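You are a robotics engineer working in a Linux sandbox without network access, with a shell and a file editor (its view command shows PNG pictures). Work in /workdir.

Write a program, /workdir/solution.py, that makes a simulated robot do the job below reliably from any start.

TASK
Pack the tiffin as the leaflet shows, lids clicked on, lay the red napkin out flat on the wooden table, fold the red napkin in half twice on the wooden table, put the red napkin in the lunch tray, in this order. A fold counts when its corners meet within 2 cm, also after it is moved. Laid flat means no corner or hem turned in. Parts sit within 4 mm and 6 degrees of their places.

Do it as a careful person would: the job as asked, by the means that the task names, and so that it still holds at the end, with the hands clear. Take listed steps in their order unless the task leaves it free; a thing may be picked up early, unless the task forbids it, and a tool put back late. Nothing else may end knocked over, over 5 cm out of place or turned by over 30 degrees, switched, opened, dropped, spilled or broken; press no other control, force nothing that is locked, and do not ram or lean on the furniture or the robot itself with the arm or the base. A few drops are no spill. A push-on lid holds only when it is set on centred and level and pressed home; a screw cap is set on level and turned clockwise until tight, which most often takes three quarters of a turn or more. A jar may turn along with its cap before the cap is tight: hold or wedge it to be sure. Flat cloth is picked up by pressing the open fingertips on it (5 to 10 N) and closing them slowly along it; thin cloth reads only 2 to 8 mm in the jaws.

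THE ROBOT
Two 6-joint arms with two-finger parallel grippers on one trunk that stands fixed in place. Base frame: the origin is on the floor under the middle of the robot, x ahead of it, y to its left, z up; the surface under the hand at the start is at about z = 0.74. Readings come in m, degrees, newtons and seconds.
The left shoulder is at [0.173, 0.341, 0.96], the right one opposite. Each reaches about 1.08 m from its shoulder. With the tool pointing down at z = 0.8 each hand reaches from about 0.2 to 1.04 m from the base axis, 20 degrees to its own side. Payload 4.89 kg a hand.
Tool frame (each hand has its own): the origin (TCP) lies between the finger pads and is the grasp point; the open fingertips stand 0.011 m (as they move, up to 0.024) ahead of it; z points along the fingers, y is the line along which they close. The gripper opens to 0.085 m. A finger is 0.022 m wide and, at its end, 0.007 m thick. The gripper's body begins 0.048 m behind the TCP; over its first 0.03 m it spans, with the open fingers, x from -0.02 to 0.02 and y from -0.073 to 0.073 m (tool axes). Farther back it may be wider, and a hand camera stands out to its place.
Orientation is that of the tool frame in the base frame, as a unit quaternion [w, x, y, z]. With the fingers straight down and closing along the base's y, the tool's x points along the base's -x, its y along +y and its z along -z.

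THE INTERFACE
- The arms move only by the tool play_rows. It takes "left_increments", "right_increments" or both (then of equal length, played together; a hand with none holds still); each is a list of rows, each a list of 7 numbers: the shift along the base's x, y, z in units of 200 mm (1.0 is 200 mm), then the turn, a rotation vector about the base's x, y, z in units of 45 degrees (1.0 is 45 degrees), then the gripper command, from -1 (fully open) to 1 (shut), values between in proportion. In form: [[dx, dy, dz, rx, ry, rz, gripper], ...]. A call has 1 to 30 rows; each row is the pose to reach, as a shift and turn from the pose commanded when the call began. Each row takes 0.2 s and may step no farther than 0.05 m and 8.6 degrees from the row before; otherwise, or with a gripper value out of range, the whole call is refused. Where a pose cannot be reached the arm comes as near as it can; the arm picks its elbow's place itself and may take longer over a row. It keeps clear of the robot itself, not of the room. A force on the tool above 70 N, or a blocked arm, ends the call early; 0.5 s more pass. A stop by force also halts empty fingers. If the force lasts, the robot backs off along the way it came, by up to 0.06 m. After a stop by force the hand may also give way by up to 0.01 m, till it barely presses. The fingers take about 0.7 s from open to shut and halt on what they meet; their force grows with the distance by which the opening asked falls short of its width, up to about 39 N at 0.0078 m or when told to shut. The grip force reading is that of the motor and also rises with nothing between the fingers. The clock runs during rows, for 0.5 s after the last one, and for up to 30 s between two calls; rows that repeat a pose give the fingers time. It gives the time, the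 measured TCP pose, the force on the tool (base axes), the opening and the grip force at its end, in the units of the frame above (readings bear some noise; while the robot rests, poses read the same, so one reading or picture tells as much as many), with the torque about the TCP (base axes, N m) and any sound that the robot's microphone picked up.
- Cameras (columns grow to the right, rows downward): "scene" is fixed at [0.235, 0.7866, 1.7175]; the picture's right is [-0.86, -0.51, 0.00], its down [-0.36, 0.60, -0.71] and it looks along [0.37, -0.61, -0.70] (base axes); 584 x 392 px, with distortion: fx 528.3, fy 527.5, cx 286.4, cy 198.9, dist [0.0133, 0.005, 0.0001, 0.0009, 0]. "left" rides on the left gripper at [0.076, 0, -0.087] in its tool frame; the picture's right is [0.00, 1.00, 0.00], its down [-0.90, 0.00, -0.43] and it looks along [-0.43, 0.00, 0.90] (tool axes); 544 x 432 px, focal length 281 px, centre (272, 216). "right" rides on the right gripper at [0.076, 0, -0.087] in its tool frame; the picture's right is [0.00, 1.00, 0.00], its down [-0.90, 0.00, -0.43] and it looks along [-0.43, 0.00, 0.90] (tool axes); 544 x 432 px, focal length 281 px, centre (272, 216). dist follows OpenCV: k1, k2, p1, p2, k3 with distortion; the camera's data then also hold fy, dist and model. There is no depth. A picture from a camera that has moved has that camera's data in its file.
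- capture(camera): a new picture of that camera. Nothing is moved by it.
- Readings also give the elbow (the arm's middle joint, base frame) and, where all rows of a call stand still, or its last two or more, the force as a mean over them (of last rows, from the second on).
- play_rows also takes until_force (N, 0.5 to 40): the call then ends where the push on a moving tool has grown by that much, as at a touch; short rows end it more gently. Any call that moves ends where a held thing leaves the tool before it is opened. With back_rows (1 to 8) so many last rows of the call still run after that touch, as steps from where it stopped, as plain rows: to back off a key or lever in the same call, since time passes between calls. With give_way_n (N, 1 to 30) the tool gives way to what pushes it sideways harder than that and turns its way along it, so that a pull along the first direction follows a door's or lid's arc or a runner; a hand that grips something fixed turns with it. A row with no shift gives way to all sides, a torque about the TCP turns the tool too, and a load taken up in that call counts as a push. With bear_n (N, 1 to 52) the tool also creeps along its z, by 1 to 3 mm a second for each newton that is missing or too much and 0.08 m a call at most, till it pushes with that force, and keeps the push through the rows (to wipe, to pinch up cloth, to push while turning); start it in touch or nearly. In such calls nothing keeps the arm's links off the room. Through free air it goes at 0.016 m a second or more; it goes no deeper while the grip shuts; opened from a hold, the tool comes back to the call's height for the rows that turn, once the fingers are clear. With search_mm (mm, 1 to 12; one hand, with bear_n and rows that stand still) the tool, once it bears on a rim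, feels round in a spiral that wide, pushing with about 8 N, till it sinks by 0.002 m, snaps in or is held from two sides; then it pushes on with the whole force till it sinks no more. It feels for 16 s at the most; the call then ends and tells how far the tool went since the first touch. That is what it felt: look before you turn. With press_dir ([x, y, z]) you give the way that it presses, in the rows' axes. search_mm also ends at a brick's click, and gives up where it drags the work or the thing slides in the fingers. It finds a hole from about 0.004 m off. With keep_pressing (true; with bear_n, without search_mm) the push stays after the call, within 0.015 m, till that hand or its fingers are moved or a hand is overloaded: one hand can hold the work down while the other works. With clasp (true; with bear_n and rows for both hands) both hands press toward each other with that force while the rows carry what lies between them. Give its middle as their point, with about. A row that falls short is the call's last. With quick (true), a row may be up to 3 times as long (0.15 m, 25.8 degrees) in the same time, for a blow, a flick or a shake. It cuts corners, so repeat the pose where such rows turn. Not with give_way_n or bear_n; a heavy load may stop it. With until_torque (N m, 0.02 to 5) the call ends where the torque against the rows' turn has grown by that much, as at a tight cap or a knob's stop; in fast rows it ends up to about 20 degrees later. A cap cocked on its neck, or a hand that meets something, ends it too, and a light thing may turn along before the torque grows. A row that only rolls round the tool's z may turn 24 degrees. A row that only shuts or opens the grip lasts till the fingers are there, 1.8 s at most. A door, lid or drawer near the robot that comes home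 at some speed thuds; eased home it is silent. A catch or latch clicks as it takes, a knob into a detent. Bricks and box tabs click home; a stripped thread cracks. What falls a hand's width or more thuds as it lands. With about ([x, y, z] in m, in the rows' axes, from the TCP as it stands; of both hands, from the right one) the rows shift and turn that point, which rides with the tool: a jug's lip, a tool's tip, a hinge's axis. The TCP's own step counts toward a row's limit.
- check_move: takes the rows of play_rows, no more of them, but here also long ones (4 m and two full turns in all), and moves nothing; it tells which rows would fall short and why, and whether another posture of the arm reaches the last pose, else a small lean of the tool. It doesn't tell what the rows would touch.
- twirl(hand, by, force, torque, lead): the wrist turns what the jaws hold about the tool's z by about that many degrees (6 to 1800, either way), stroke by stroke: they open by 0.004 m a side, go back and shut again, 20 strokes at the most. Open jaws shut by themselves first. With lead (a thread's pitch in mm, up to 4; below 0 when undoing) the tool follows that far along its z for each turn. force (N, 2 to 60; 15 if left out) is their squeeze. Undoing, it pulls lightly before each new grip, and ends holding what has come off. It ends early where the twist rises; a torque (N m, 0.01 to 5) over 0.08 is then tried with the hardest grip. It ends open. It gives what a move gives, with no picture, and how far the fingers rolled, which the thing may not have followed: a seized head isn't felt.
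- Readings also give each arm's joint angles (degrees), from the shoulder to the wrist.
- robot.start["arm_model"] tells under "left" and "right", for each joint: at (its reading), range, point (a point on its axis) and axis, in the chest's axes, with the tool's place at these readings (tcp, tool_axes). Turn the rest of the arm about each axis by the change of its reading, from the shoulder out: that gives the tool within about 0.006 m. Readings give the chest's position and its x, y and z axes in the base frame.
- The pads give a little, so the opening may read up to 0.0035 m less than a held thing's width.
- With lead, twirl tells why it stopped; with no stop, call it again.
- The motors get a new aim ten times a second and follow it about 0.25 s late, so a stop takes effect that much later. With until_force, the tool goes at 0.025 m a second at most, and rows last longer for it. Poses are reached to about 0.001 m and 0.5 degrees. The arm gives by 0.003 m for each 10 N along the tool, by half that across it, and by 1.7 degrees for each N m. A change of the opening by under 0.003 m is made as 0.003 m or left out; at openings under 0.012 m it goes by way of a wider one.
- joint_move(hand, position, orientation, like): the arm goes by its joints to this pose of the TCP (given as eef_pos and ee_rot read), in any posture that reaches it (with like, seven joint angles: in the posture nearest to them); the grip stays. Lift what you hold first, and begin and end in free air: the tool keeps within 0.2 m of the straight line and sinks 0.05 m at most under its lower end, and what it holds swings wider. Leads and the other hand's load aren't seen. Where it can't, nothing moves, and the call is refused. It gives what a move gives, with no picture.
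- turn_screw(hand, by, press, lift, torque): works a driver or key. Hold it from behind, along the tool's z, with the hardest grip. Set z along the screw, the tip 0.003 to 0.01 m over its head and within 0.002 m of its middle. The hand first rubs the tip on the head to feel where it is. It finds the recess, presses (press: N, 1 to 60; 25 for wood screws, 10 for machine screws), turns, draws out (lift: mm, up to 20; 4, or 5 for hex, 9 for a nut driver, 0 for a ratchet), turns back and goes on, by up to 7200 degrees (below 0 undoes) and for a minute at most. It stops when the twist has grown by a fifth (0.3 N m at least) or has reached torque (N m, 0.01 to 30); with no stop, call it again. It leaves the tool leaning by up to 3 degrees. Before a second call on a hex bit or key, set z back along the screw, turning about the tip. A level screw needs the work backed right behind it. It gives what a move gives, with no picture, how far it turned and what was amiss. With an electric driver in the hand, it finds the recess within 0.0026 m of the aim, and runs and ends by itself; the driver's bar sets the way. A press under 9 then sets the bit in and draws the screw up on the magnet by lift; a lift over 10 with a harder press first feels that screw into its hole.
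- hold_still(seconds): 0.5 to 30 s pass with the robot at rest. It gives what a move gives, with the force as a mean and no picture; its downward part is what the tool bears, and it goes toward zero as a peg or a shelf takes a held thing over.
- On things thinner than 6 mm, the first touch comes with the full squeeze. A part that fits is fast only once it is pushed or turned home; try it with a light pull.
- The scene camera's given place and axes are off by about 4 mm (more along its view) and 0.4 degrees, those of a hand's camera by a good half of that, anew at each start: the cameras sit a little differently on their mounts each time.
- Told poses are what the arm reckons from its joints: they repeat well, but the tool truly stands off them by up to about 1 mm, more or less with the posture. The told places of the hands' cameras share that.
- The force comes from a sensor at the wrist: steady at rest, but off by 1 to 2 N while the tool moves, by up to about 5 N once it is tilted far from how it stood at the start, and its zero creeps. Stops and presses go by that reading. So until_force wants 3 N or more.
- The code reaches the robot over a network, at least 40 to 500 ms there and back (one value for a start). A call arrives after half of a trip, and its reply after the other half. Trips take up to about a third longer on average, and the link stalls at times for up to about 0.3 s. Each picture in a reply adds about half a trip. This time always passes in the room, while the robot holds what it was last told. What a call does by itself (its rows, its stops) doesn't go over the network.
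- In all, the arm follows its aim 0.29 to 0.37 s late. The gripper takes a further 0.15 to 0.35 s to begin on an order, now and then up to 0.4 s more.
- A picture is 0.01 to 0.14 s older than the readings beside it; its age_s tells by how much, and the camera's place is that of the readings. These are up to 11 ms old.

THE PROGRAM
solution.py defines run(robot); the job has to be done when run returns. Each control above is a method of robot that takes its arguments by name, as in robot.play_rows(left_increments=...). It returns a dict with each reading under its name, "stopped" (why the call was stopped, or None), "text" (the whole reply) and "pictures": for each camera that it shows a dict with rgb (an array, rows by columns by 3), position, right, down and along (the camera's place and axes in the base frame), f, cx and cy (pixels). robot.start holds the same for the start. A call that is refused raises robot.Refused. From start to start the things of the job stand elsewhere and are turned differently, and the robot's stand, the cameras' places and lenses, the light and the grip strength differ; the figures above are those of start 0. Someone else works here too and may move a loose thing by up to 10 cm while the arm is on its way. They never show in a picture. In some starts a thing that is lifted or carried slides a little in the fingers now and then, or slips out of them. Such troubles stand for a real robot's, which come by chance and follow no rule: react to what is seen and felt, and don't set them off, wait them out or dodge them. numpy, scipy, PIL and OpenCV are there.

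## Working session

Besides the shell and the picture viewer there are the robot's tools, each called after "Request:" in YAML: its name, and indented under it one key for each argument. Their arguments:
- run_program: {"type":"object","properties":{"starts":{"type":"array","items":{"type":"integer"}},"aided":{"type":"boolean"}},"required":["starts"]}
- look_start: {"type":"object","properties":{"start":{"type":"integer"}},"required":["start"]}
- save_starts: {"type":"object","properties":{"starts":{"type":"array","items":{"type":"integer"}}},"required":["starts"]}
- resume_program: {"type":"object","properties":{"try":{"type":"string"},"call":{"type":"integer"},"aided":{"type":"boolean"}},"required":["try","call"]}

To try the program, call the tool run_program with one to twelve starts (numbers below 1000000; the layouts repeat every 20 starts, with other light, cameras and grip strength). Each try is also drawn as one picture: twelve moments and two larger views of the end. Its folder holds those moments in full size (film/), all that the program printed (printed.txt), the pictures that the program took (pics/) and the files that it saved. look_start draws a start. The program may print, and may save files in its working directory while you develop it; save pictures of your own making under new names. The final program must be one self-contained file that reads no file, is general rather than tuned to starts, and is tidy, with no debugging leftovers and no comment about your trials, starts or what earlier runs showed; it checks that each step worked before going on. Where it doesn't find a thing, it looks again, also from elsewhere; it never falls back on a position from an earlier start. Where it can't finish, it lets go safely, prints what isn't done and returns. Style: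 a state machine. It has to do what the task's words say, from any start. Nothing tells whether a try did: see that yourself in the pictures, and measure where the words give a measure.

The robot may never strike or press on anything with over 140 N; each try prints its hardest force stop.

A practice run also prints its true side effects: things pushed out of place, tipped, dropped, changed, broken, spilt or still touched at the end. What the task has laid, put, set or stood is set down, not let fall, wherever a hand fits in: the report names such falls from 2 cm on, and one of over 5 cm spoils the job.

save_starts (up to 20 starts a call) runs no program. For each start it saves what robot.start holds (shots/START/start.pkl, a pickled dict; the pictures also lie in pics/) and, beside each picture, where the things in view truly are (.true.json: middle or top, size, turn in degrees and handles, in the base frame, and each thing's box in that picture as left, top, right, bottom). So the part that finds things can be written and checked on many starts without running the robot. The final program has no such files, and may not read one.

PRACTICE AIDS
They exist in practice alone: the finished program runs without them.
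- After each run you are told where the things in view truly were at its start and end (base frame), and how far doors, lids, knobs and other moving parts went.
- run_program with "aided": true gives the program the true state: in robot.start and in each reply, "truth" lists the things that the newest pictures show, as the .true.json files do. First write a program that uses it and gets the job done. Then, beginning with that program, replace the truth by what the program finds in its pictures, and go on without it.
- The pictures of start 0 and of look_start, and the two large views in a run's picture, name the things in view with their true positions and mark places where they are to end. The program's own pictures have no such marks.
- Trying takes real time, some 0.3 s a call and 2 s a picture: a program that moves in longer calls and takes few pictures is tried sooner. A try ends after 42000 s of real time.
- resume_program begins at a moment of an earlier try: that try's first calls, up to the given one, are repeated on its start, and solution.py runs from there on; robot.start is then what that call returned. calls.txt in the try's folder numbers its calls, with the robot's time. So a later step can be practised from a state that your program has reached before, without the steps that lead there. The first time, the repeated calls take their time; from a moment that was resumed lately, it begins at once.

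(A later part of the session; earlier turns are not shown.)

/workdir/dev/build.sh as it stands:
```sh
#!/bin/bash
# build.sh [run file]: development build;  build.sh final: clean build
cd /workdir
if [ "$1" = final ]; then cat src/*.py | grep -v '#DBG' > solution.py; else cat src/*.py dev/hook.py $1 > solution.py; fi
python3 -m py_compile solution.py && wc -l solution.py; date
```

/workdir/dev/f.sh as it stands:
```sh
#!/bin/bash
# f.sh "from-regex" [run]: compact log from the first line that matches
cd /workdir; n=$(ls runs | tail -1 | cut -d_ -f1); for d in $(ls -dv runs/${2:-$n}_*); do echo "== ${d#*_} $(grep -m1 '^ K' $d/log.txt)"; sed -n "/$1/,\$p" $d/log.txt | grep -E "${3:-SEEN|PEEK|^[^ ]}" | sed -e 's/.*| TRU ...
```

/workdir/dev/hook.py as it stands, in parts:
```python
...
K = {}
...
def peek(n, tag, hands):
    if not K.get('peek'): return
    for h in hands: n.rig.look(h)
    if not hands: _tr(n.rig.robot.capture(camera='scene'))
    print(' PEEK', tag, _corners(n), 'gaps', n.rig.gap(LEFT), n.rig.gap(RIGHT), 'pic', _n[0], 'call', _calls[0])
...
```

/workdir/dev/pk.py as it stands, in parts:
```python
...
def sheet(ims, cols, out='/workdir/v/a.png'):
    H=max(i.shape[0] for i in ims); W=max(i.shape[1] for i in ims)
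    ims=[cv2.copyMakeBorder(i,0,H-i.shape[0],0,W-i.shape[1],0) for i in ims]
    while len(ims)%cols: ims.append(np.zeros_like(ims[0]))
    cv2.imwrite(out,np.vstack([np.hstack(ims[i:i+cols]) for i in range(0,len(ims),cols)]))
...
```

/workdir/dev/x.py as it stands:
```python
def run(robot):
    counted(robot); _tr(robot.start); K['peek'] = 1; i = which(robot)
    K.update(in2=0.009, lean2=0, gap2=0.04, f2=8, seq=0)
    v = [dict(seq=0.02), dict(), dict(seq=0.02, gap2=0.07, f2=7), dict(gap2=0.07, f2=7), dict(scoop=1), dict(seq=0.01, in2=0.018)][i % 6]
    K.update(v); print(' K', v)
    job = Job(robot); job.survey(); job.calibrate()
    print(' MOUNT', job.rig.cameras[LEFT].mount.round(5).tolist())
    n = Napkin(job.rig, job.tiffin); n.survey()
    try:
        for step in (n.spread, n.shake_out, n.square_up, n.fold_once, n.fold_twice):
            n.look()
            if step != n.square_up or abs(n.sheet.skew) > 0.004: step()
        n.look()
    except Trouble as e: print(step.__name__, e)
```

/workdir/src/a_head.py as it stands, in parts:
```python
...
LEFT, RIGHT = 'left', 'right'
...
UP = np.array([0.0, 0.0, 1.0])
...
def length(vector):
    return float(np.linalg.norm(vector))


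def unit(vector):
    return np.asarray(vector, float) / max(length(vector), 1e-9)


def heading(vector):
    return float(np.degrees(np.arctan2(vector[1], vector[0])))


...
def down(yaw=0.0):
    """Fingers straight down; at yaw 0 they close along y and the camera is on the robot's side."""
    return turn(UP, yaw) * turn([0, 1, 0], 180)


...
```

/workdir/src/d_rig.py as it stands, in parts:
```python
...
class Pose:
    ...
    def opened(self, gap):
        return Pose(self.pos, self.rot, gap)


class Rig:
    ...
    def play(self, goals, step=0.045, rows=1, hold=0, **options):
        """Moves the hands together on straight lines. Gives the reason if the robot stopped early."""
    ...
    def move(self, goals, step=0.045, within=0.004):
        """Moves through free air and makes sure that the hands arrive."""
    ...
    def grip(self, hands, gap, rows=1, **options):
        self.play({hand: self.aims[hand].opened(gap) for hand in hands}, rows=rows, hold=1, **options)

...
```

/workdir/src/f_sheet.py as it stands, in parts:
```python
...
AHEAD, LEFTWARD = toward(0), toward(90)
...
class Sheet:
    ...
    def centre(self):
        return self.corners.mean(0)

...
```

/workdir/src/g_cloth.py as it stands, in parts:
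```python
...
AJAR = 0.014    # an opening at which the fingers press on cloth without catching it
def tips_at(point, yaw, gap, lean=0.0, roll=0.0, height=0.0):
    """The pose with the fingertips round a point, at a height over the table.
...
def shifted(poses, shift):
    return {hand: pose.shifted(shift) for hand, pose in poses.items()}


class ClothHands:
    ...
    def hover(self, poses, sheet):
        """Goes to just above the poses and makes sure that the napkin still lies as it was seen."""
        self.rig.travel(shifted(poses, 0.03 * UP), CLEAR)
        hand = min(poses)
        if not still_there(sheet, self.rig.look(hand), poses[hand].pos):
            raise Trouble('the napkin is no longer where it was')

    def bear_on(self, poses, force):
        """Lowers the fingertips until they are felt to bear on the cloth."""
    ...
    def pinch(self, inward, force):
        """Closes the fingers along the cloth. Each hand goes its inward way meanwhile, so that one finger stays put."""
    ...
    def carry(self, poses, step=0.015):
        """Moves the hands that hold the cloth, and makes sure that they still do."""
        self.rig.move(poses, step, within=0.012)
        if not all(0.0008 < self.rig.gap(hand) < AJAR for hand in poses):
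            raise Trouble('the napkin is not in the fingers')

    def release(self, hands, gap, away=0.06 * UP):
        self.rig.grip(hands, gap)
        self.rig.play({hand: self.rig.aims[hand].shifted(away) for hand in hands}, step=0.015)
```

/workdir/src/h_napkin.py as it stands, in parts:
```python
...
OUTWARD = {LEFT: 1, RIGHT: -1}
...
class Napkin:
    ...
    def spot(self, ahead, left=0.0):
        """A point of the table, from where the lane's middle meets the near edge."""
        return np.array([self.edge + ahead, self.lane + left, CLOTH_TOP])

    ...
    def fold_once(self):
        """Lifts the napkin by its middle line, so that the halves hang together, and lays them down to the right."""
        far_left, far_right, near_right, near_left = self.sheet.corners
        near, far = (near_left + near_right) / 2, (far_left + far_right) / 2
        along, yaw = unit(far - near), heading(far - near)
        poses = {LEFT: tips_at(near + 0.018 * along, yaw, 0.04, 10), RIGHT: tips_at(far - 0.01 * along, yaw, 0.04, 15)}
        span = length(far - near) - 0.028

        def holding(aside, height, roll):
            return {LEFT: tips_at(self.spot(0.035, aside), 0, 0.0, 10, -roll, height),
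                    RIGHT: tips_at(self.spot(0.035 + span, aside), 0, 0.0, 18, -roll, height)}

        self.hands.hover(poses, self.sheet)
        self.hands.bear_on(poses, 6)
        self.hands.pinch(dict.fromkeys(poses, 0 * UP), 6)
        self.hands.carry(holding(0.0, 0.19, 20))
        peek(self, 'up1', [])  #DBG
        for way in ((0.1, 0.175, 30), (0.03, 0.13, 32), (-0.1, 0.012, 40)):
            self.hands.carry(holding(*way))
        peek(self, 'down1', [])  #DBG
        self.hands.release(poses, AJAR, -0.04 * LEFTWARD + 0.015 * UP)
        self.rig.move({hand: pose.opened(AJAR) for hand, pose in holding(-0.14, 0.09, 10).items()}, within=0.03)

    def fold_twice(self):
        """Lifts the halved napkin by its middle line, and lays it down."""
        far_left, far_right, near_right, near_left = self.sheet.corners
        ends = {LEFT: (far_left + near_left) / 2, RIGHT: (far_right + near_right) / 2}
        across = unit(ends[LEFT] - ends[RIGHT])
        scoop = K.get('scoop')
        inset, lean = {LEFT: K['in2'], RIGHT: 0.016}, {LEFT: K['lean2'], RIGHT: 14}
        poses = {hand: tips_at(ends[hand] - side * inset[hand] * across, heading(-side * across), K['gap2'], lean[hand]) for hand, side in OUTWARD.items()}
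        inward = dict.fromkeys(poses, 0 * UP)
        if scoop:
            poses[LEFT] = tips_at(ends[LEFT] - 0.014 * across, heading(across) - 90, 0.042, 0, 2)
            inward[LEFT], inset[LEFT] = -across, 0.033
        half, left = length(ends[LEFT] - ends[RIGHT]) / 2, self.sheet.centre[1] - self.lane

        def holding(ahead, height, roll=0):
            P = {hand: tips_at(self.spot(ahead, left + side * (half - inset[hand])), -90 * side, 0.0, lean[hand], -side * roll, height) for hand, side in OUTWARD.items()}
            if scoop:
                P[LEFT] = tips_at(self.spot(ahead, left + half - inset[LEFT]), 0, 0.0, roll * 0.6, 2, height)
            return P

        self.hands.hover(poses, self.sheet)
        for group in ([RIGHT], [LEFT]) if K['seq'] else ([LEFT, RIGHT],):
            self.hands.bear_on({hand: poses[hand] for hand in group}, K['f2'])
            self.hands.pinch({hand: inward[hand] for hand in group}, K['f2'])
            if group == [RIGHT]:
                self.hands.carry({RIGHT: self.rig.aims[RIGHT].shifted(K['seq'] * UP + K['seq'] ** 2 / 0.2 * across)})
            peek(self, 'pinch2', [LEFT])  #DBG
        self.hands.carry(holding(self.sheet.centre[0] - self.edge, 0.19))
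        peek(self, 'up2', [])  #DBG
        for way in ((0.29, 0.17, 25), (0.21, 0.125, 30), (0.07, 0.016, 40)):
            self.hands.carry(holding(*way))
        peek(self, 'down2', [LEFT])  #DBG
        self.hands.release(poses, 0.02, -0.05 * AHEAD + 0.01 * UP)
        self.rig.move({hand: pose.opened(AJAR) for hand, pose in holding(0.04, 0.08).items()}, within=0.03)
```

View /workdir/v/a.png

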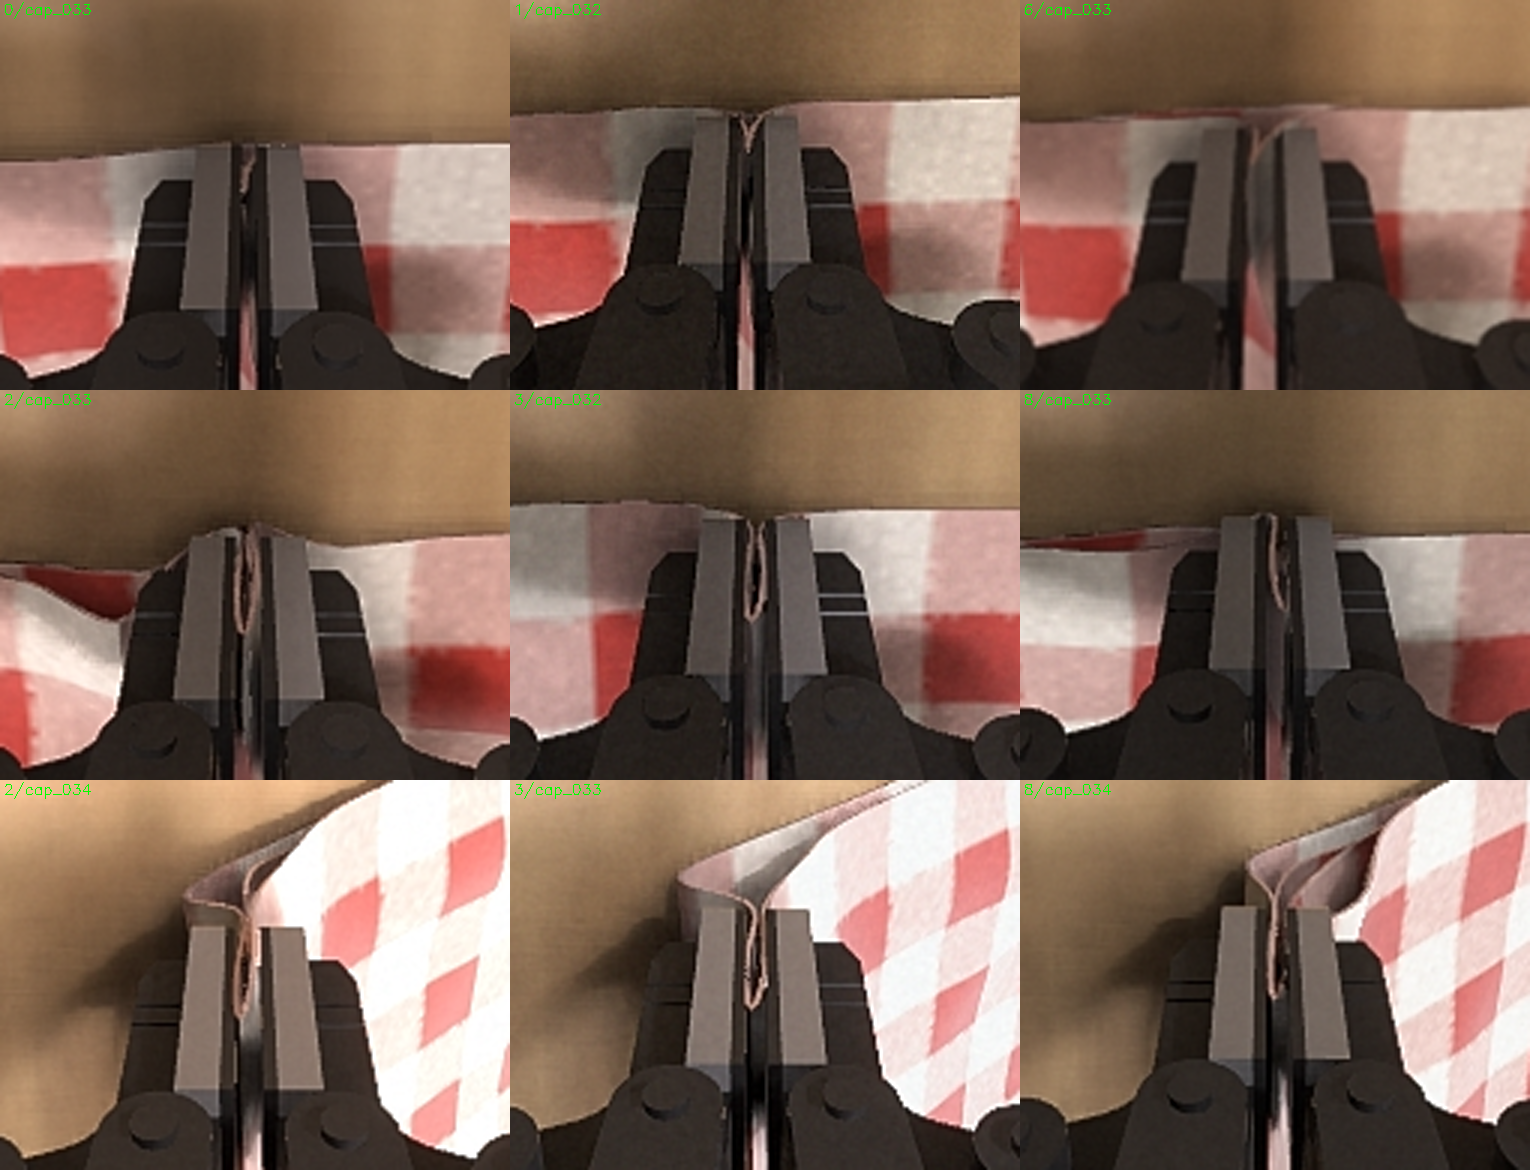

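```bash
cd /workdir && python3 - <<'E'
s=open('src/h_napkin.py').read()
s=s.replace("((0.1, 0.175, 30), (0.03, 0.13, 32), (-0.1, 0.012, 40))","((0.155, 0.175, 35), (0.135, 0.155, 35), (0.06, 0.135, 35), (-0.07, 0.012, 35))")
s=s.replace("holding(-0.14, 0.09, 10)","holding(-0.11, 0.09, 10)")
i=s.index('    def fold_twice')
s=s[:i]+'''    def fold_twice(self):
        """Lifts the halved napkin by its middle line, and lays it down."""
        rig = self.rig
        far_left, far_right, near_right, near_left = self.sheet.corners
        ends = {LEFT: (far_left + near_left) / 2, RIGHT: (far_right + near_right) / 2}
        across = unit(ends[LEFT] - ends[RIGHT])
        inset, lean = {LEFT: K['in2'], RIGHT: 0.018}, {LEFT: K['lean2'], RIGHT: 12}
        poses = {hand: tips_at(ends[hand] - side * inset[hand] * across, heading(-side * across), K['gap2'], lean[hand]) for hand, side in OUTWARD.items()}
        half, left = length(ends[LEFT] - ends[RIGHT]) / 2, self.sheet.centre[1] - self.lane

        def holding(ahead, height, roll=0):
            return {hand: tips_at(self.spot(ahead, left + side * (half - inset[hand])), -90 * side, 0.0, lean[hand], -side * roll, height) for hand, side in OUTWARD.items()}

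        if K.get('bare'):
            first = {LEFT: tips_at(ends[LEFT] - 0.012 * across, heading(-across), 0.04, 0)}
            self.hands.hover(first, self.sheet)
            self.hands.bear_on(first, 6)
            self.hands.pinch({LEFT: 0 * UP}, 6)
            peek(self, 'top', [LEFT])  #DBG
            rig.move({LEFT: rig.aims[LEFT].shifted(0.008 * UP)})
            rig.move({LEFT: rig.aims[LEFT].shifted(-K['bare'] * across)})
            self.hands.release(first, 0.02)
            peek(self, 'bared', [LEFT])  #DBG
        self.hands.hover(poses, self.sheet)
        self.hands.bear_on(poses, K['f2'])
        rig.play({hand: rig.aims[hand].opened(K['to']) for hand in poses}, rows=12, hold=2, bear_n=K['f2'], press_dir=[0, 0, -1])
        peek(self, 'arch', [LEFT])  #DBG
        rig.move({hand: rig.aims[hand].shifted(K['lift'] * UP) for hand in poses})
        rig.grip(poses, 0.0, rows=5)
        peek(self, 'pinch2', [LEFT])  #DBG
        self.hands.carry(holding(self.sheet.centre[0] - self.edge, 0.19))
        peek(self, 'up2', [])  #DBG
        for way in ((0.33, 0.165, 25), (0.3, 0.14, 25), (0.19, 0.12, 30), (0.07, 0.016, 40)):
            self.hands.carry(holding(*way))
        peek(self, 'down2', [LEFT])  #DBG
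        self.hands.release(poses, 0.02, -0.05 * AHEAD + 0.01 * UP)
        self.rig.move({hand: pose.opened(AJAR) for hand, pose in holding(0.04, 0.08).items()}, within=0.03)


'''
open('src/h_napkin.py','w').write(s)
s=open('dev/x.py').read()
a=s.index("    K.update(in2"); b=s.index("    K.update(v)")
s=s[:a]+'''    K.update(in2=0.018, lean2=12, gap2=0.068, f2=8, to=0.02, lift=0.005)
    v = [dict(), dict(to=0.03, lift=0.008), dict(gap2=0.056, f2=14, to=0.02), dict(in2=0.013, lean2=20), dict(bare=0.012, in2=0.013, gap2=0.05), dict(gap2=0.08, f2=6, to=0.025, lift=0.008)][i % 6]
'''+s[b:]
open('dev/x.py','w').write(s)
E
dev/build.sh dev/x.py
```

```text
1466 solution.py
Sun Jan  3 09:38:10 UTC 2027
```

Request:
run_program:
  starts: [0,1,2,3,4,5,6,7,8,9,16,11]
  aided: true

```text
start 0: the program ran to its end; ended at 222 s after 130 calls; force stops 0; side effects: none; picture: runs/048_start0/film.png
truly, at the start (base frame, m): bottom tiffin tin middle [0.676, 0.269, 0.771], turned -90.0 degrees; mini mayo tub middle [0.575, 0.343, 0.762], turned 104.0 degrees; cooling ring middle [0.681, 0.401, 0.758], turned -90.0 degrees; cutlet tin middle [0.814, 0.269, 0.773], turned -90.0 degrees; white tub lid middle [0.556, 0.26, 0.755], turned -48.0 degrees; tiffin lid middle [0.814, 0.399, 0.765], turned -90.0 degrees; red napkin middle [0.734, 0.007, 0.754], its own corners [[0.901, 0.091, 0.741], [0.894, -0.089, 0.744], [0.569, -0.078, 0.741], [0.573, 0.087, 0.742]], 40% lying open; wooden table top [0.892, 0.005, 0.74], turned -90.0 degrees; lunch tray top [0.665, -0.324, 0.744], turned -89.0 degrees; lunch tray middle [0.665, -0.324, 0.749], turned -89.0 degrees
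truly, at the end (base frame, m): bottom tiffin tin middle [0.676, 0.269, 0.771], turned -90.0 degrees; mini mayo tub middle [0.575, 0.343, 0.762], turned 104.0 degrees; cooling ring middle [0.681, 0.401, 0.758], turned -90.0 degrees; cutlet tin middle [0.814, 0.269, 0.773], turned -90.0 degrees; white tub lid middle [0.556, 0.26, 0.755], turned -48.0 degrees; tiffin lid middle [0.814, 0.399, 0.765], turned -90.0 degrees; red napkin middle [0.633, -0.001, 0.744], its own corners [[0.715, 0.088, 0.742], [0.714, 0.085, 0.741], [0.729, 0.074, 0.741], [0.709, 0.086, 0.741]], 27% lying open; wooden table top [0.892, 0.005, 0.74], turned -90.0 degrees; lunch tray top [0.665, -0.324, 0.744], turned -89.0 degrees; lunch tray middle [0.665, -0.324, 0.749], turned -89.0 degrees; tiffin leaflet middle [1.081, 0.125, 0.873], turned -90.0 degrees; tiffin board middle [0.706, 0.333, 0.744], turned -90.0 degrees

start 1: the program ran to its end; ended at 258 s after 128 calls; force stops 0; side effects: none; picture: runs/048_start1/film.png
truly, at the start (base frame, m): bottom tiffin tin middle [0.576, 0.119, 0.771], turned -90.0 degrees; mini mayo tub middle [0.446, 0.218, 0.762], turned -34.0 degrees; cooling ring middle [0.581, 0.251, 0.758], turned -90.0 degrees; cutlet tin middle [0.714, 0.119, 0.773], turned -90.0 degrees; white tub lid middle [0.471, 0.113, 0.755], turned 20.0 degrees; tiffin lid middle [0.714, 0.249, 0.765], turned -90.0 degrees; red napkin middle [0.634, -0.143, 0.754], its own corners [[0.801, -0.059, 0.741], [0.794, -0.238, 0.744], [0.469, -0.228, 0.741], [0.473, -0.063, 0.742]], 40% lying open; wooden table top [0.793, -0.145, 0.74], turned -90.0 degrees; lunch tray top [0.591, -0.473, 0.744], turned -90.0 degrees; tiffin board middle [0.606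, 0.183, 0.744], turned -90.0 degrees; lunch tray middle [0.591, -0.473, 0.749], turned -90.0 degrees; tiffin leaflet middle [0.981, -0.025, 0.873], turned -90.0 degrees
truly, at the end (base frame, m): bottom tiffin tin middle [0.576, 0.119, 0.771], turned -90.0 degrees; mini mayo tub middle [0.446, 0.218, 0.762], turned -34.0 degrees; cooling ring middle [0.581, 0.251, 0.758], turned -90.0 degrees; cutlet tin middle [0.714, 0.119, 0.773], turned -90.0 degrees; white tub lid middle [0.471, 0.113, 0.755], turned 20.0 degrees; tiffin lid middle [0.714, 0.249, 0.765], turned -90.0 degrees; red napkin middle [0.542, -0.148, 0.743], its own corners [[0.626, -0.059, 0.741], [0.626, -0.06, 0.741], [0.652, -0.088, 0.741], [0.611, -0.06, 0.741]], 28% lying open; wooden table top [0.793, -0.145, 0.74], turned -90.0 degrees; lunch tray top [0.591, -0.473, 0.744], turned -90.0 degrees; lunch tray middle [0.591, -0.473, 0.749], turned -90.0 degrees; tiffin leaflet middle [0.981, -0.025, 0.873], turned -90.0 degrees; tiffin board middle [0.606, 0.183, 0.744], turned -90.0 degrees

start 2: the program ran to its end; ended at 205 s after 129 calls; force stops 0; side effects: none; picture: runs/048_start2/film.png
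truly, at the start (base frame, m): bottom tiffin tin middle [0.626, 0.169, 0.771], turned -90.0 degrees; mini mayo tub middle [0.539, 0.349, 0.762], turned -172.0 degrees; cooling ring middle [0.631, 0.301, 0.758], turned -90.0 degrees; cutlet tin middle [0.764, 0.169, 0.773], turned -90.0 degrees; white tub lid middle [0.492, 0.264, 0.755], turned -20.0 degrees; tiffin lid middle [0.764, 0.299, 0.765], turned -90.0 degrees; red napkin middle [0.684, -0.093, 0.754], its own corners [[0.851, -0.009, 0.741], [0.844, -0.188, 0.744], [0.519, -0.178, 0.741], [0.523, -0.013, 0.742]], 40% lying open; lunch tray top [0.641, -0.423, 0.744], turned -90.0 degrees; tiffin board middle [0.656, 0.233, 0.744], turned -90.0 degrees; lunch tray middle [0.641, -0.423, 0.749], turned -90.0 degrees
truly, at the end (base frame, m): bottom tiffin tin middle [0.626, 0.169, 0.771], turned -90.0 degrees; mini mayo tub middle [0.539, 0.349, 0.762], turned -172.0 degrees; cooling ring middle [0.631, 0.301, 0.758], turned -90.0 degrees; cutlet tin middle [0.764, 0.169, 0.773], turned -90.0 degrees; white tub lid middle [0.492, 0.264, 0.755], turned -20.0 degrees; red napkin middle [0.601, -0.125, 0.75], its own corners [[0.674, -0.02, 0.741], [0.719, -0.093, 0.741], [0.647, -0.098, 0.741], [0.672, -0.032, 0.741]], 28% lying open; wooden table top [0.843, -0.095, 0.74], turned -90.0 degrees; lunch tray top [0.641, -0.423, 0.744], turned -90.0 degrees; lunch tray middle [0.641, -0.423, 0.749], turned -90.0 degrees; tiffin leaflet middle [1.031, 0.025, 0.873], turned -90.0 degrees; tiffin board middle [0.656, 0.233, 0.744], turned -90.0 degrees

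start 3: the program ran to its end; ended at 217 s after 127 calls; force stops 0; side effects: none; picture: runs/048_start3/film.png
truly, at the start (base frame, m): bottom tiffin tin middle [0.576, 0.169, 0.771], turned -90.0 degrees; mini mayo tub middle [0.46, 0.103, 0.76], turned 32.0 degrees; cooling ring middle [0.581, 0.301, 0.758], turned -90.0 degrees; cutlet tin middle [0.714, 0.169, 0.773], turned -90.0 degrees; white tub lid middle [0.443, 0.223, 0.755], turned 40.0 degrees; tiffin lid middle [0.714, 0.299, 0.765], turned -90.0 degrees; red napkin middle [0.634, -0.093, 0.754], its own corners [[0.801, -0.009, 0.741], [0.794, -0.189, 0.744], [0.469, -0.178, 0.741], [0.473, -0.013, 0.742]], 40% lying open; wooden table top [0.792, -0.095, 0.74], turned -90.0 degrees; lunch tray top [0.591, -0.423, 0.744], turned -90.0 degrees; tiffin board middle [0.606, 0.233, 0.744], turned -90.0 degrees; lunch tray middle [0.591, -0.423, 0.749], turned -90.0 degrees; tiffin leaflet middle [0.981, 0.025, 0.873], turned -90.0 degrees
truly, at the end (base frame, m): bottom tiffin tin middle [0.576, 0.169, 0.771], turned -90.0 degrees; mini mayo tub middle [0.46, 0.103, 0.76], turned 32.0 degrees; cooling ring middle [0.581, 0.301, 0.758], turned -90.0 degrees; cutlet tin middle [0.714, 0.169, 0.773], turned -90.0 degrees; white tub lid middle [0.443, 0.223, 0.755], turned 40.0 degrees; tiffin lid middle [0.714, 0.299, 0.765], turned -90.0 degrees; red napkin middle [0.533, -0.105, 0.744], its own corners [[0.619, -0.02, 0.743], [0.622, -0.025, 0.743], [0.622, -0.024, 0.741], [0.608, -0.019, 0.741]], 26% lying open; wooden table top [0.792, -0.095, 0.74], turned -90.0 degrees; lunch tray top [0.591, -0.423, 0.744], turned -90.0 degrees; lunch tray middle [0.591, -0.423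, 0.749], turned -90.0 degrees; tiffin leaflet middle [0.981, 0.025, 0.873], turned -90.0 degrees; tiffin board middle [0.606, 0.233, 0.744], turned -90.0 degrees

start 4: the program ran to its end; ended at 256 s after 142 calls; force stops 0; side effects: none; picture: runs/048_start4/film.png
truly, at the start (base frame, m): bottom tiffin tin middle [0.724, 0.168, 0.771], turned -91.0 degrees; mini mayo tub middle [0.609, 0.326, 0.762], turned 130.0 degrees; cooling ring middle [0.732, 0.3, 0.758], turned -91.0 degrees; cutlet tin middle [0.862, 0.166, 0.773], turned -91.0 degrees; white tub lid middle [0.597, 0.097, 0.751], turned -172.0 degrees; tiffin lid middle [0.864, 0.296, 0.765], turned -91.0 degrees; red napkin middle [0.784, -0.093, 0.754], its own corners [[0.951, -0.009, 0.741], [0.944, -0.189, 0.744], [0.619, -0.178, 0.741], [0.623, -0.013, 0.742]], 40% lying open; wooden table top [0.942, -0.095, 0.74], turned -90.0 degrees; lunch tray top [0.741, -0.423, 0.744], turned -90.0 degrees; tiffin board middle [0.755, 0.232, 0.744], turned -91.0 degrees
truly, at the end (base frame, m): bottom tiffin tin middle [0.724, 0.168, 0.771], turned -91.0 degrees; mini mayo tub middle [0.609, 0.326, 0.762], turned 130.0 degrees; cooling ring middle [0.732, 0.3, 0.758], turned -91.0 degrees; cutlet tin middle [0.862, 0.166, 0.773], turned -91.0 degrees; white tub lid middle [0.597, 0.097, 0.751], turned -172.0 degrees; tiffin lid middle [0.864, 0.296, 0.765], turned -91.0 degrees; red napkin middle [0.7, -0.129, 0.746], its own corners [[0.761, -0.012, 0.741], [0.822, -0.118, 0.743], [0.743, -0.108, 0.741], [0.757, -0.02, 0.741]], 31% lying open; wooden table top [0.942, -0.095, 0.74], turned -90.0 degrees; lunch tray top [0.741, -0.423, 0.744], turned -90.0 degrees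; lunch tray middle [0.741, -0.423, 0.749], turned -90.0 degrees; tiffin board middle [0.755, 0.232, 0.744], turned -91.0 degrees

start 5: the program ran to its end; ended at 243 s after 129 calls; force stops 0; side effects: none; picture: runs/048_start5/film.png
truly, at the start (base frame, m): bottom tiffin tin middle [0.726, 0.277, 0.771], turned -90.0 degrees; mini mayo tub middle [0.581, 0.424, 0.759], turned 161.0 degrees; cooling ring middle [0.731, 0.409, 0.758], turned -90.0 degrees; cutlet tin middle [0.864, 0.277, 0.773], turned -90.0 degrees; white tub lid middle [0.592, 0.307, 0.755], turned -14.0 degrees; tiffin lid middle [0.864, 0.407, 0.765], turned -90.0 degrees; red napkin middle [0.784, 0.007, 0.754], its own corners [[0.951, 0.091, 0.741], [0.944, -0.089, 0.744], [0.619, -0.078, 0.741], [0.623, 0.087, 0.742]], 40% lying open; wooden table top [0.942, 0.005, 0.74], turned -90.0 degrees; lunch tray top [0.741, -0.323, 0.744], turned -90.0 degrees; lunch tray middle [0.741, -0.323, 0.749], turned -90.0 degrees; tiffin board middle [0.756, 0.341, 0.744], turned -90.0 degrees
truly, at the end (base frame, m): bottom tiffin tin middle [0.726, 0.277, 0.771], turned -90.0 degrees; mini mayo tub middle [0.581, 0.424, 0.759], turned 161.0 degrees; cooling ring middle [0.731, 0.409, 0.758], turned -90.0 degrees; cutlet tin middle [0.864, 0.277, 0.773], turned -90.0 degrees; white tub lid middle [0.592, 0.307, 0.755], turned -14.0 degrees; tiffin lid middle [0.864, 0.407, 0.765], turned -90.0 degrees; red napkin middle [0.688, 0.0, 0.744], its own corners [[0.781, 0.081, 0.741], [0.789, 0.069, 0.741], [0.777, 0.081, 0.741], [0.751, 0.088, 0.741]], 27% lying open; wooden table top [0.942, 0.005, 0.74], turned -90.0 degrees; lunch tray top [0.741, -0.323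, 0.744], turned -90.0 degrees; lunch tray middle [0.741, -0.323, 0.749], turned -90.0 degrees; tiffin leaflet middle [1.131, 0.125, 0.873], turned -90.0 degrees; tiffin board middle [0.756, 0.341, 0.744], turned -90.0 degrees

start 6: the program ran to its end; ended at 205 s after 129 calls; force stops 0; side effects: none; picture: runs/048_start6/film.png
truly, at the start (base frame, m): bottom tiffin tin middle [0.626, 0.219, 0.771], turned -90.0 degrees; mini mayo tub middle [0.507, 0.302, 0.762], turned -4.0 degrees; cooling ring middle [0.631, 0.351, 0.758], turned -90.0 degrees; cutlet tin middle [0.764, 0.219, 0.773], turned -90.0 degrees; white tub lid middle [0.507, 0.149, 0.752], turned -59.0 degrees; tiffin lid middle [0.764, 0.349, 0.765], turned -90.0 degrees; red napkin middle [0.684, -0.043, 0.754], its own corners [[0.851, 0.041, 0.741], [0.844, -0.139, 0.744], [0.519, -0.128, 0.741], [0.523, 0.037, 0.742]], 40% lying open; wooden table top [0.842, -0.045, 0.74], turned -90.0 degrees; lunch tray top [0.641, -0.373, 0.744], turned -90.0 degrees; tiffin board middle [0.656, 0.283, 0.744], turned -90.0 degrees; lunch tray middle [0.641, -0.373, 0.749], turned -90.0 degrees; tiffin leaflet middle [1.031, 0.075, 0.873], turned -90.0 degrees
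truly, at the end (base frame, m): bottom tiffin tin middle [0.626, 0.219, 0.771], turned -90.0 degrees; mini mayo tub middle [0.507, 0.302, 0.762], turned -4.0 degrees; cooling ring middle [0.631, 0.351, 0.758], turned -90.0 degrees; cutlet tin middle [0.764, 0.219, 0.773], turned -90.0 degrees; white tub lid middle [0.507, 0.149, 0.752], turned -59.0 degrees; tiffin lid middle [0.764, 0.349, 0.765], turned -90.0 degrees; red napkin middle [0.586, -0.052, 0.743], its own corners [[0.667, 0.043, 0.741], [0.666, 0.04, 0.741], [0.692, 0.013, 0.741], [0.661, 0.03, 0.741]], 27% lying open; wooden table top [0.842, -0.045, 0.74], turned -90.0 degrees; lunch tray top [0.641, -0.373, 0.744], turned -90.0 degrees; lunch tray middle [0.641, -0.373, 0.749], turned -90.0 degrees; tiffin leaflet middle [1.031, 0.075, 0.873], turned -90.0 degrees; tiffin board middle [0.656, 0.283, 0.744], turned -90.0 degrees

start 7: the program ran to its end; ended at 138 s after 85 calls; force stops 0; side effects: lunch napkin is still touched; picture: runs/048_start7/film.png
truly, at the start (base frame, m): bottom tiffin tin middle [0.623, 0.177, 0.771], turned -90.0 degrees; mini mayo tub middle [0.519, 0.22, 0.762], turned -166.0 degrees; cooling ring middle [0.628, 0.309, 0.758], turned -90.0 degrees; cutlet tin middle [0.761, 0.177, 0.773], turned -90.0 degrees; white tub lid middle [0.524, 0.099, 0.751], turned 71.0 degrees; tiffin lid middle [0.761, 0.307, 0.765], turned -90.0 degrees; red napkin middle [0.684, -0.093, 0.754], its own corners [[0.851, -0.009, 0.741], [0.844, -0.188, 0.744], [0.519, -0.178, 0.741], [0.523, -0.013, 0.742]], 40% lying open; wooden table top [0.843, -0.095, 0.74], turned -90.0 degrees; lunch tray top [0.619, -0.427, 0.744], turned -92.0 degrees; tiffin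 board middle [0.653, 0.241, 0.744], turned -90.0 degrees; lunch tray middle [0.619, -0.427, 0.749], turned -92.0 degrees
truly, at the end (base frame, m): bottom tiffin tin middle [0.623, 0.177, 0.771], turned -90.0 degrees; cutlet tin middle [0.761, 0.177, 0.773], turned -90.0 degrees; tiffin lid middle [0.761, 0.307, 0.765], turned -90.0 degrees; red napkin middle [0.573, -0.128, 0.798], its own corners [[0.695, 0.034, 0.741], [0.681, -0.292, 0.741], [0.46, -0.104, 0.77], [0.461, -0.094, 0.779]], 49% lying open; wooden table top [0.843, -0.095, 0.74], turned -90.0 degrees; lunch tray top [0.619, -0.427, 0.744], turned -92.0 degrees; tiffin leaflet middle [1.031, 0.025, 0.873], turned -90.0 degrees; lunch tray middle [0.619, -0.427, 0.749], turned -92.0 degrees
fold_once the napkin is not in the fingers

start 8: the program ran to its end; ended at 242 s after 129 calls; force stops 0; side effects: none; picture: runs/048_start8/film.png
truly, at the start (base frame, m): bottom tiffin tin middle [0.626, 0.169, 0.771], turned -90.0 degrees; mini mayo tub middle [0.48, 0.306, 0.759], turned 49.0 degrees; cooling ring middle [0.631, 0.301, 0.758], turned -90.0 degrees; cutlet tin middle [0.764, 0.169, 0.773], turned -90.0 degrees; white tub lid middle [0.511, 0.09, 0.751], turned 173.0 degrees; tiffin lid middle [0.764, 0.299, 0.765], turned -90.0 degrees; red napkin middle [0.684, -0.093, 0.754], its own corners [[0.851, -0.009, 0.741], [0.844, -0.188, 0.744], [0.519, -0.178, 0.741], [0.523, -0.013, 0.742]], 40% lying open; wooden table top [0.843, -0.095, 0.74], turned -90.0 degrees; lunch tray top [0.641, -0.423, 0.744], turned -90.0 degrees; lunch tray middle [0.641, -0.423, 0.749], turned -90.0 degrees; tiffin board middle [0.656, 0.233, 0.744], turned -90.0 degrees
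truly, at the end (base frame, m): bottom tiffin tin middle [0.626, 0.169, 0.771], turned -90.0 degrees; mini mayo tub middle [0.48, 0.306, 0.759], turned 49.0 degrees; cooling ring middle [0.631, 0.301, 0.758], turned -90.0 degrees; cutlet tin middle [0.764, 0.169, 0.773], turned -90.0 degrees; white tub lid middle [0.51, 0.09, 0.751], turned 171.0 degrees; tiffin lid middle [0.764, 0.299, 0.765], turned -90.0 degrees; red napkin middle [0.589, -0.106, 0.744], its own corners [[0.673, -0.014, 0.741], [0.672, -0.026, 0.742], [0.699, -0.048, 0.741], [0.672, -0.025, 0.741]], 28% lying open; wooden table top [0.843, -0.095, 0.74], turned -90.0 degrees; lunch tray top [0.641, -0.423, 0.744], turned -90.0 degrees; lunch tray middle [0.641, -0.423, 0.749], turned -90.0 degrees; tiffin leaflet middle [1.031, 0.025, 0.873], turned -90.0 degrees; tiffin board middle [0.656, 0.233, 0.744], turned -90.0 degrees

start 9: the program ran to its end; ended at 224 s after 137 calls; force stops 0; side effects: none; picture: runs/048_start9/film.png
truly, at the start (base frame, m): bottom tiffin tin middle [0.526, 0.319, 0.771], turned -90.0 degrees; mini mayo tub middle [0.425, 0.401, 0.762], turned -75.0 degrees; cooling ring middle [0.531, 0.451, 0.758], turned -90.0 degrees; cutlet tin middle [0.664, 0.319, 0.773], turned -90.0 degrees; white tub lid middle [0.389, 0.257, 0.751], turned -57.0 degrees; tiffin lid middle [0.664, 0.449, 0.765], turned -90.0 degrees; red napkin middle [0.584, 0.057, 0.754], its own corners [[0.751, 0.141, 0.741], [0.744, -0.039, 0.744], [0.419, -0.028, 0.741], [0.423, 0.137, 0.742]], 40% lying open; wooden table top [0.742, 0.055, 0.74], turned -90.0 degrees; lunch tray top [0.541, -0.273, 0.744], turned -90.0 degrees; tiffin board middle [0.556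, 0.383, 0.744], turned -90.0 degrees; lunch tray middle [0.541, -0.273, 0.749], turned -90.0 degrees; tiffin leaflet middle [0.931, 0.175, 0.873], turned -90.0 degrees
truly, at the end (base frame, m): bottom tiffin tin middle [0.526, 0.319, 0.771], turned -90.0 degrees; mini mayo tub middle [0.425, 0.401, 0.762], turned -75.0 degrees; cooling ring middle [0.531, 0.451, 0.758], turned -90.0 degrees; cutlet tin middle [0.664, 0.319, 0.773], turned -90.0 degrees; white tub lid middle [0.389, 0.257, 0.751], turned -57.0 degrees; tiffin lid middle [0.664, 0.449, 0.765], turned -90.0 degrees; red napkin middle [0.485, 0.047, 0.744], its own corners [[0.572, 0.136, 0.742], [0.576, 0.127, 0.742], [0.573, 0.128, 0.742], [0.562, 0.129, 0.741]], 25% lying open; wooden table top [0.742, 0.055, 0.74], turned -90.0 degrees; lunch tray top [0.541, -0.273, 0.744], turned -90.0 degrees; lunch tray middle [0.541, -0.273, 0.749], turned -90.0 degrees; tiffin leaflet middle [0.931, 0.175, 0.873], turned -90.0 degrees; tiffin board middle [0.556, 0.383, 0.744], turned -90.0 degrees

start 16: the program ran to its end; ended at 249 s after 147 calls; force stops 0; side effects: none; picture: runs/048_start16/film.png
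truly, at the start (base frame, m): bottom tiffin tin middle [0.599, 0.126, 0.771], turned -49.0 degrees; mini mayo tub middle [0.543, 0.335, 0.762], turned -146.0 degrees; cooling ring middle [0.681, 0.301, 0.758], turned -90.0 degrees; cutlet tin middle [0.814, 0.169, 0.773], turned -90.0 degrees; white tub lid middle [0.556, 0.25, 0.755], turned 65.0 degrees; tiffin lid middle [0.814, 0.299, 0.765], turned -90.0 degrees; red napkin middle [0.734, -0.093, 0.754], its own corners [[0.901, -0.009, 0.741], [0.894, -0.188, 0.744], [0.569, -0.178, 0.741], [0.573, -0.013, 0.742]], 40% lying open; wooden table top [0.893, -0.095, 0.74], turned -90.0 degrees; lunch tray top [0.691, -0.423, 0.744], turned -90.0 degrees; lunch tray middle [0.691, -0.423, 0.749], turned -90.0 degrees; tiffin board middle [0.706, 0.233, 0.744], turned -90.0 degrees
truly, at the end (base frame, m): bottom tiffin tin middle [0.599, 0.126, 0.771], turned -49.0 degrees; mini mayo tub middle [0.543, 0.335, 0.762], turned -146.0 degrees; cooling ring middle [0.681, 0.301, 0.758], turned -90.0 degrees; cutlet tin middle [0.814, 0.169, 0.773], turned -90.0 degrees; white tub lid middle [0.556, 0.25, 0.755], turned 65.0 degrees; tiffin lid middle [0.814, 0.299, 0.765], turned -90.0 degrees; red napkin middle [0.643, -0.101, 0.743], its own corners [[0.717, -0.007, 0.741], [0.734, -0.018, 0.743], [0.736, -0.02, 0.741], [0.704, -0.007, 0.741]], 27% lying open; wooden table top [0.893, -0.095, 0.74], turned -90.0 degrees; lunch tray top [0.691, -0.423, 0.744], turned -90.0 degrees; lunch tray middle [0.691, -0.423, 0.749], turned -90.0 degrees; tiffin board middle [0.706, 0.233, 0.744], turned -90.0 degrees; tiffin leaflet middle [1.081, 0.025, 0.873], turned -90.0 degrees

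start 11: the program ran to its end; ended at 231 s after 126 calls; force stops 0; side effects: none; picture: runs/048_start11/film.png
truly, at the start (base frame, m): bottom tiffin tin middle [0.577, 0.217, 0.771], turned -87.0 degrees; mini mayo tub middle [0.472, 0.372, 0.762], turned -89.0 degrees; cooling ring middle [0.575, 0.349, 0.758], turned -87.0 degrees; cutlet tin middle [0.715, 0.224, 0.773], turned -87.0 degrees; white tub lid middle [0.438, 0.252, 0.754], turned 176.0 degrees; tiffin lid middle [0.708, 0.354, 0.765], turned -87.0 degrees; red napkin middle [0.634, -0.043, 0.754], its own corners [[0.801, 0.041, 0.741], [0.794, -0.138, 0.744], [0.469, -0.128, 0.741], [0.473, 0.037, 0.742]], 40% lying open; wooden table top [0.793, -0.045, 0.74], turned -90.0 degrees; lunch tray top [0.591, -0.373, 0.744], turned -90.0 degrees; tiffin board middle [0.604, 0.282, 0.744], turned -87.0 degrees; lunch tray middle [0.591, -0.373, 0.749], turned -90.0 degrees; tiffin leaflet middle [0.981, 0.075, 0.873], turned -90.0 degrees
truly, at the end (base frame, m): bottom tiffin tin middle [0.577, 0.217, 0.771], turned -87.0 degrees; mini mayo tub middle [0.472, 0.372, 0.762], turned -89.0 degrees; cooling ring middle [0.575, 0.349, 0.758], turned -87.0 degrees; cutlet tin middle [0.715, 0.224, 0.773], turned -87.0 degrees; white tub lid middle [0.438, 0.252, 0.754], turned 176.0 degrees; red napkin middle [0.534, -0.053, 0.745], its own corners [[0.617, 0.036, 0.741], [0.617, 0.03, 0.741], [0.624, 0.028, 0.741], [0.596, 0.042, 0.741]], 26% lying open; wooden table top [0.793, -0.045, 0.74], turned -90.0 degrees; lunch tray top [0.591, -0.373, 0.744], turned -90.0 degrees; lunch tray middle [0.591, -0.373, 0.749], turned -90.0 degrees; tiffin leaflet middle [0.981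, 0.075, 0.873], turned -90.0 degrees; tiffin board middle [0.604, 0.282, 0.744], turned -87.0 degrees
```

```bash
cd /workdir && dev/f.sh "PEEK down1" 048 "SEEN|PEEK (up2|arch|bared)|^[^ ]"
```

```text
== start0  K {}
 SEEN 370,92,1 368,87,1 9,79,1 14,85,6 top 18 PAIRS 5 9 p30 c103
 arch 345,95,1 343,91,1 34,81,1 39,86,6 top 31 PAIRS 4 9 0.0198 0.0198 p32 c110
 up2 211,92,45 210,88,45 204,81,33 178,87,44 top 218 SPREAD 33 0.0032 0.0029 p33 c117
 SEEN 216,94,2 215,91,1 230,80,1 210,92,1 top 26 SPREAD 23 p36 c130
== start1  K {'to': 0.03, 'lift': 0.008}
 SEEN 372,95,2 367,94,1 11,92,1 18,91,9 top 12 PAIRS 5 11 p30 c102
 arch 353,95,2 348,95,1 29,93,1 37,92,10 top 30 PAIRS 5 12 0.0299 0.0296 p32 c109
 up2 203,96,35 201,94,35 198,67,6 190,87,42 top 213 SPREAD 42 0.0024 0.0027 p33 c115
 SEEN 224,97,1 224,96,1 250,68,1 209,96,1 top 18 SPREAD 50 p36 c128
== start2  K {'gap2': 0.056, 'f2': 14, 'to': 0.02}
 SEEN 373,91,1 371,87,1 17,91,1 21,87,10 top 13 PAIRS 4 11 p30 c102
 arch 357,90,1 354,87,1 34,91,1 39,88,10 top 22 PAIRS 4 11 0.0192 0.0204 p32 c109
 up2 195,85,40 208,26,1 151,20,1 165,71,32 top 207 SPREAD 88 0.0096 0.0056 p33 c116
 SEEN 223,88,1 268,15,1 196,10,1 221,76,1 top 29 SPREAD 86 p36 c129
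== start3  K {'in2': 0.013, 'lean2': 20}
 SEEN 370,92,1 362,90,1 5,74,1 14,85,9 top 15 PAIRS 8 16 p30 c102
 arch 346,90,1 343,87,1 28,75,1 38,81,9 top 30 PAIRS 4 14 0.0199 0.0195 p32 c109
 up2 200,88,43 200,80,42 182,85,40 167,88,53 top 222 SPREAD 36 0.0031 0.0027 p33 c114
 SEEN 218,87,3 221,82,3 221,83,1 207,88,1 top 30 SPREAD 15 p36 c127
== start4  K {'bare': 0.012, 'in2': 0.013, 'gap2': 0.05}
 SEEN 370,92,1 362,93,1 5,78,1 16,87,9 top 17 PAIRS 8 16 p30 c102
 bared 345,110,1 358,95,3 12,82,1 33,97,8 top 17 PAIRS 20 27 0.0204 0.0853 p33 c115
 arch 331,108,1 345,94,2 20,77,1 46,92,9 top 32 PAIRS 20 31 0.0187 0.0184 p35 c123
 up2 193,99,51 213,26,1 157,-4,1 165,73,39 top 216 DIAG 43 0.0092 0.0027 p36 c129
 SEEN 211,98,1 272,-8,3 193,2,1 207,90,1 top 31 DIAG -20 p39 c142
== start5  K {'gap2': 0.08, 'f2': 6, 'to': 0.025, 'lift': 0.008}
 SEEN 375,87,2 373,87,1 16,87,1 19,88,8 top 18 PAIRS 2 8 p30 c102
 arch 348,88,2 345,89,1 42,87,1 46,87,8 top 28 PAIRS 3 8 0.0237 0.0237 p32 c110
 up2 221,87,37 219,75,28 216,83,36 182,81,53 top 217 SPREAD 45 0.0024 0.0032 p33 c116
 SEEN 231,85,1 239,73,1 227,85,1 201,92,1 top 26 SPREAD 42 p36 c129
== start6  K {}
 SEEN 371,92,1 369,87,1 12,92,1 18,89,9 top 13 PAIRS 5 10 p30 c102
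 arch 348,93,1 346,89,1 29,88,1 43,88,9 top 31 PAIRS 4 16 0.0189 0.018 p32 c109
 up2 200,101,43 200,96,42 192,70,15 172,86,46 top 220 SPREAD 43 0.0028 0.0031 p33 c116
 SEEN 216,102,1 215,99,1 241,72,1 210,89,1 top 16 SPREAD 39 p36 c129
== start7  K {'to': 0.03, 'lift': 0.008}
== start8  K {'gap2': 0.056, 'f2': 14, 'to': 0.02}
 SEEN 371,94,1 365,90,1 7,77,1 15,89,9 top 16 PAIRS 7 16 p30 c103
 arch 352,91,1 347,89,1 27,80,1 37,90,10 top 22 PAIRS 5 17 0.0192 0.0196 p32 c110
 up2 194,87,36 195,76,35 195,53,9 176,71,31 top 214 SPREAD 43 0.0024 0.0027 p33 c116
 SEEN 222,93,1 221,81,2 248,59,1 221,82,1 top 27 SPREAD 43 p36 c129
== start9  K {'in2': 0.013, 'lean2': 20}
 SEEN 372,94,1 371,82,1 13,86,1 17,88,8 top 15 PAIRS 12 8 p33 c110
 arch 347,97,1 347,87,1 37,86,1 42,87,8 top 29 PAIRS 10 9 0.0201 0.0208 p35 c117
 up2 206,91,38 205,83,37 203,85,38 176,85,45 top 218 SPREAD 31 0.0036 0.0033 p36 c124
 SEEN 221,94,2 225,85,2 222,86,2 211,87,1 top 27 SPREAD 14 p39 c137
== start11  K {'gap2': 0.08, 'f2': 6, 'to': 0.025, 'lift': 0.008}
 SEEN 370,92,1 364,91,1 7,80,1 14,89,9 top 16 PAIRS 6 14 p29 c100
 arch 341,93,1 334,94,1 40,87,1 49,92,9 top 34 PAIRS 7 13 0.0228 0.0239 p31 c107
 up2 196,94,43 198,87,40 197,85,34 183,88,50 top 220 SPREAD 21 0.0032 0.0037 p32 c113
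 SEEN 216,98,1 216,92,1 223,90,1 195,104,1 top 29 SPREAD 31 p35 c126
== start16  K {'bare': 0.012, 'in2': 0.013, 'gap2': 0.05}
 SEEN 375,88,1 371,90,1 14,87,1 21,89,9 top 14 PAIRS 4 11 p30 c106
 bared 351,104,1 367,92,2 20,92,1 38,98,9 top 22 PAIRS 20 21 0.02 0.0849 p33 c119
 arch 336,104,1 353,92,2 30,90,1 51,96,10 top 31 PAIRS 21 24 0.0191 0.0196 p35 c127
 up2 203,103,44 206,90,23 198,90,22 183,102,53 top 220 SPREAD 40 0.0023 0.0021 p36 c134
 SEEN 218,102,1 235,91,3 237,89,1 205,102,1 top 28 SPREAD 35 p39 c147
```

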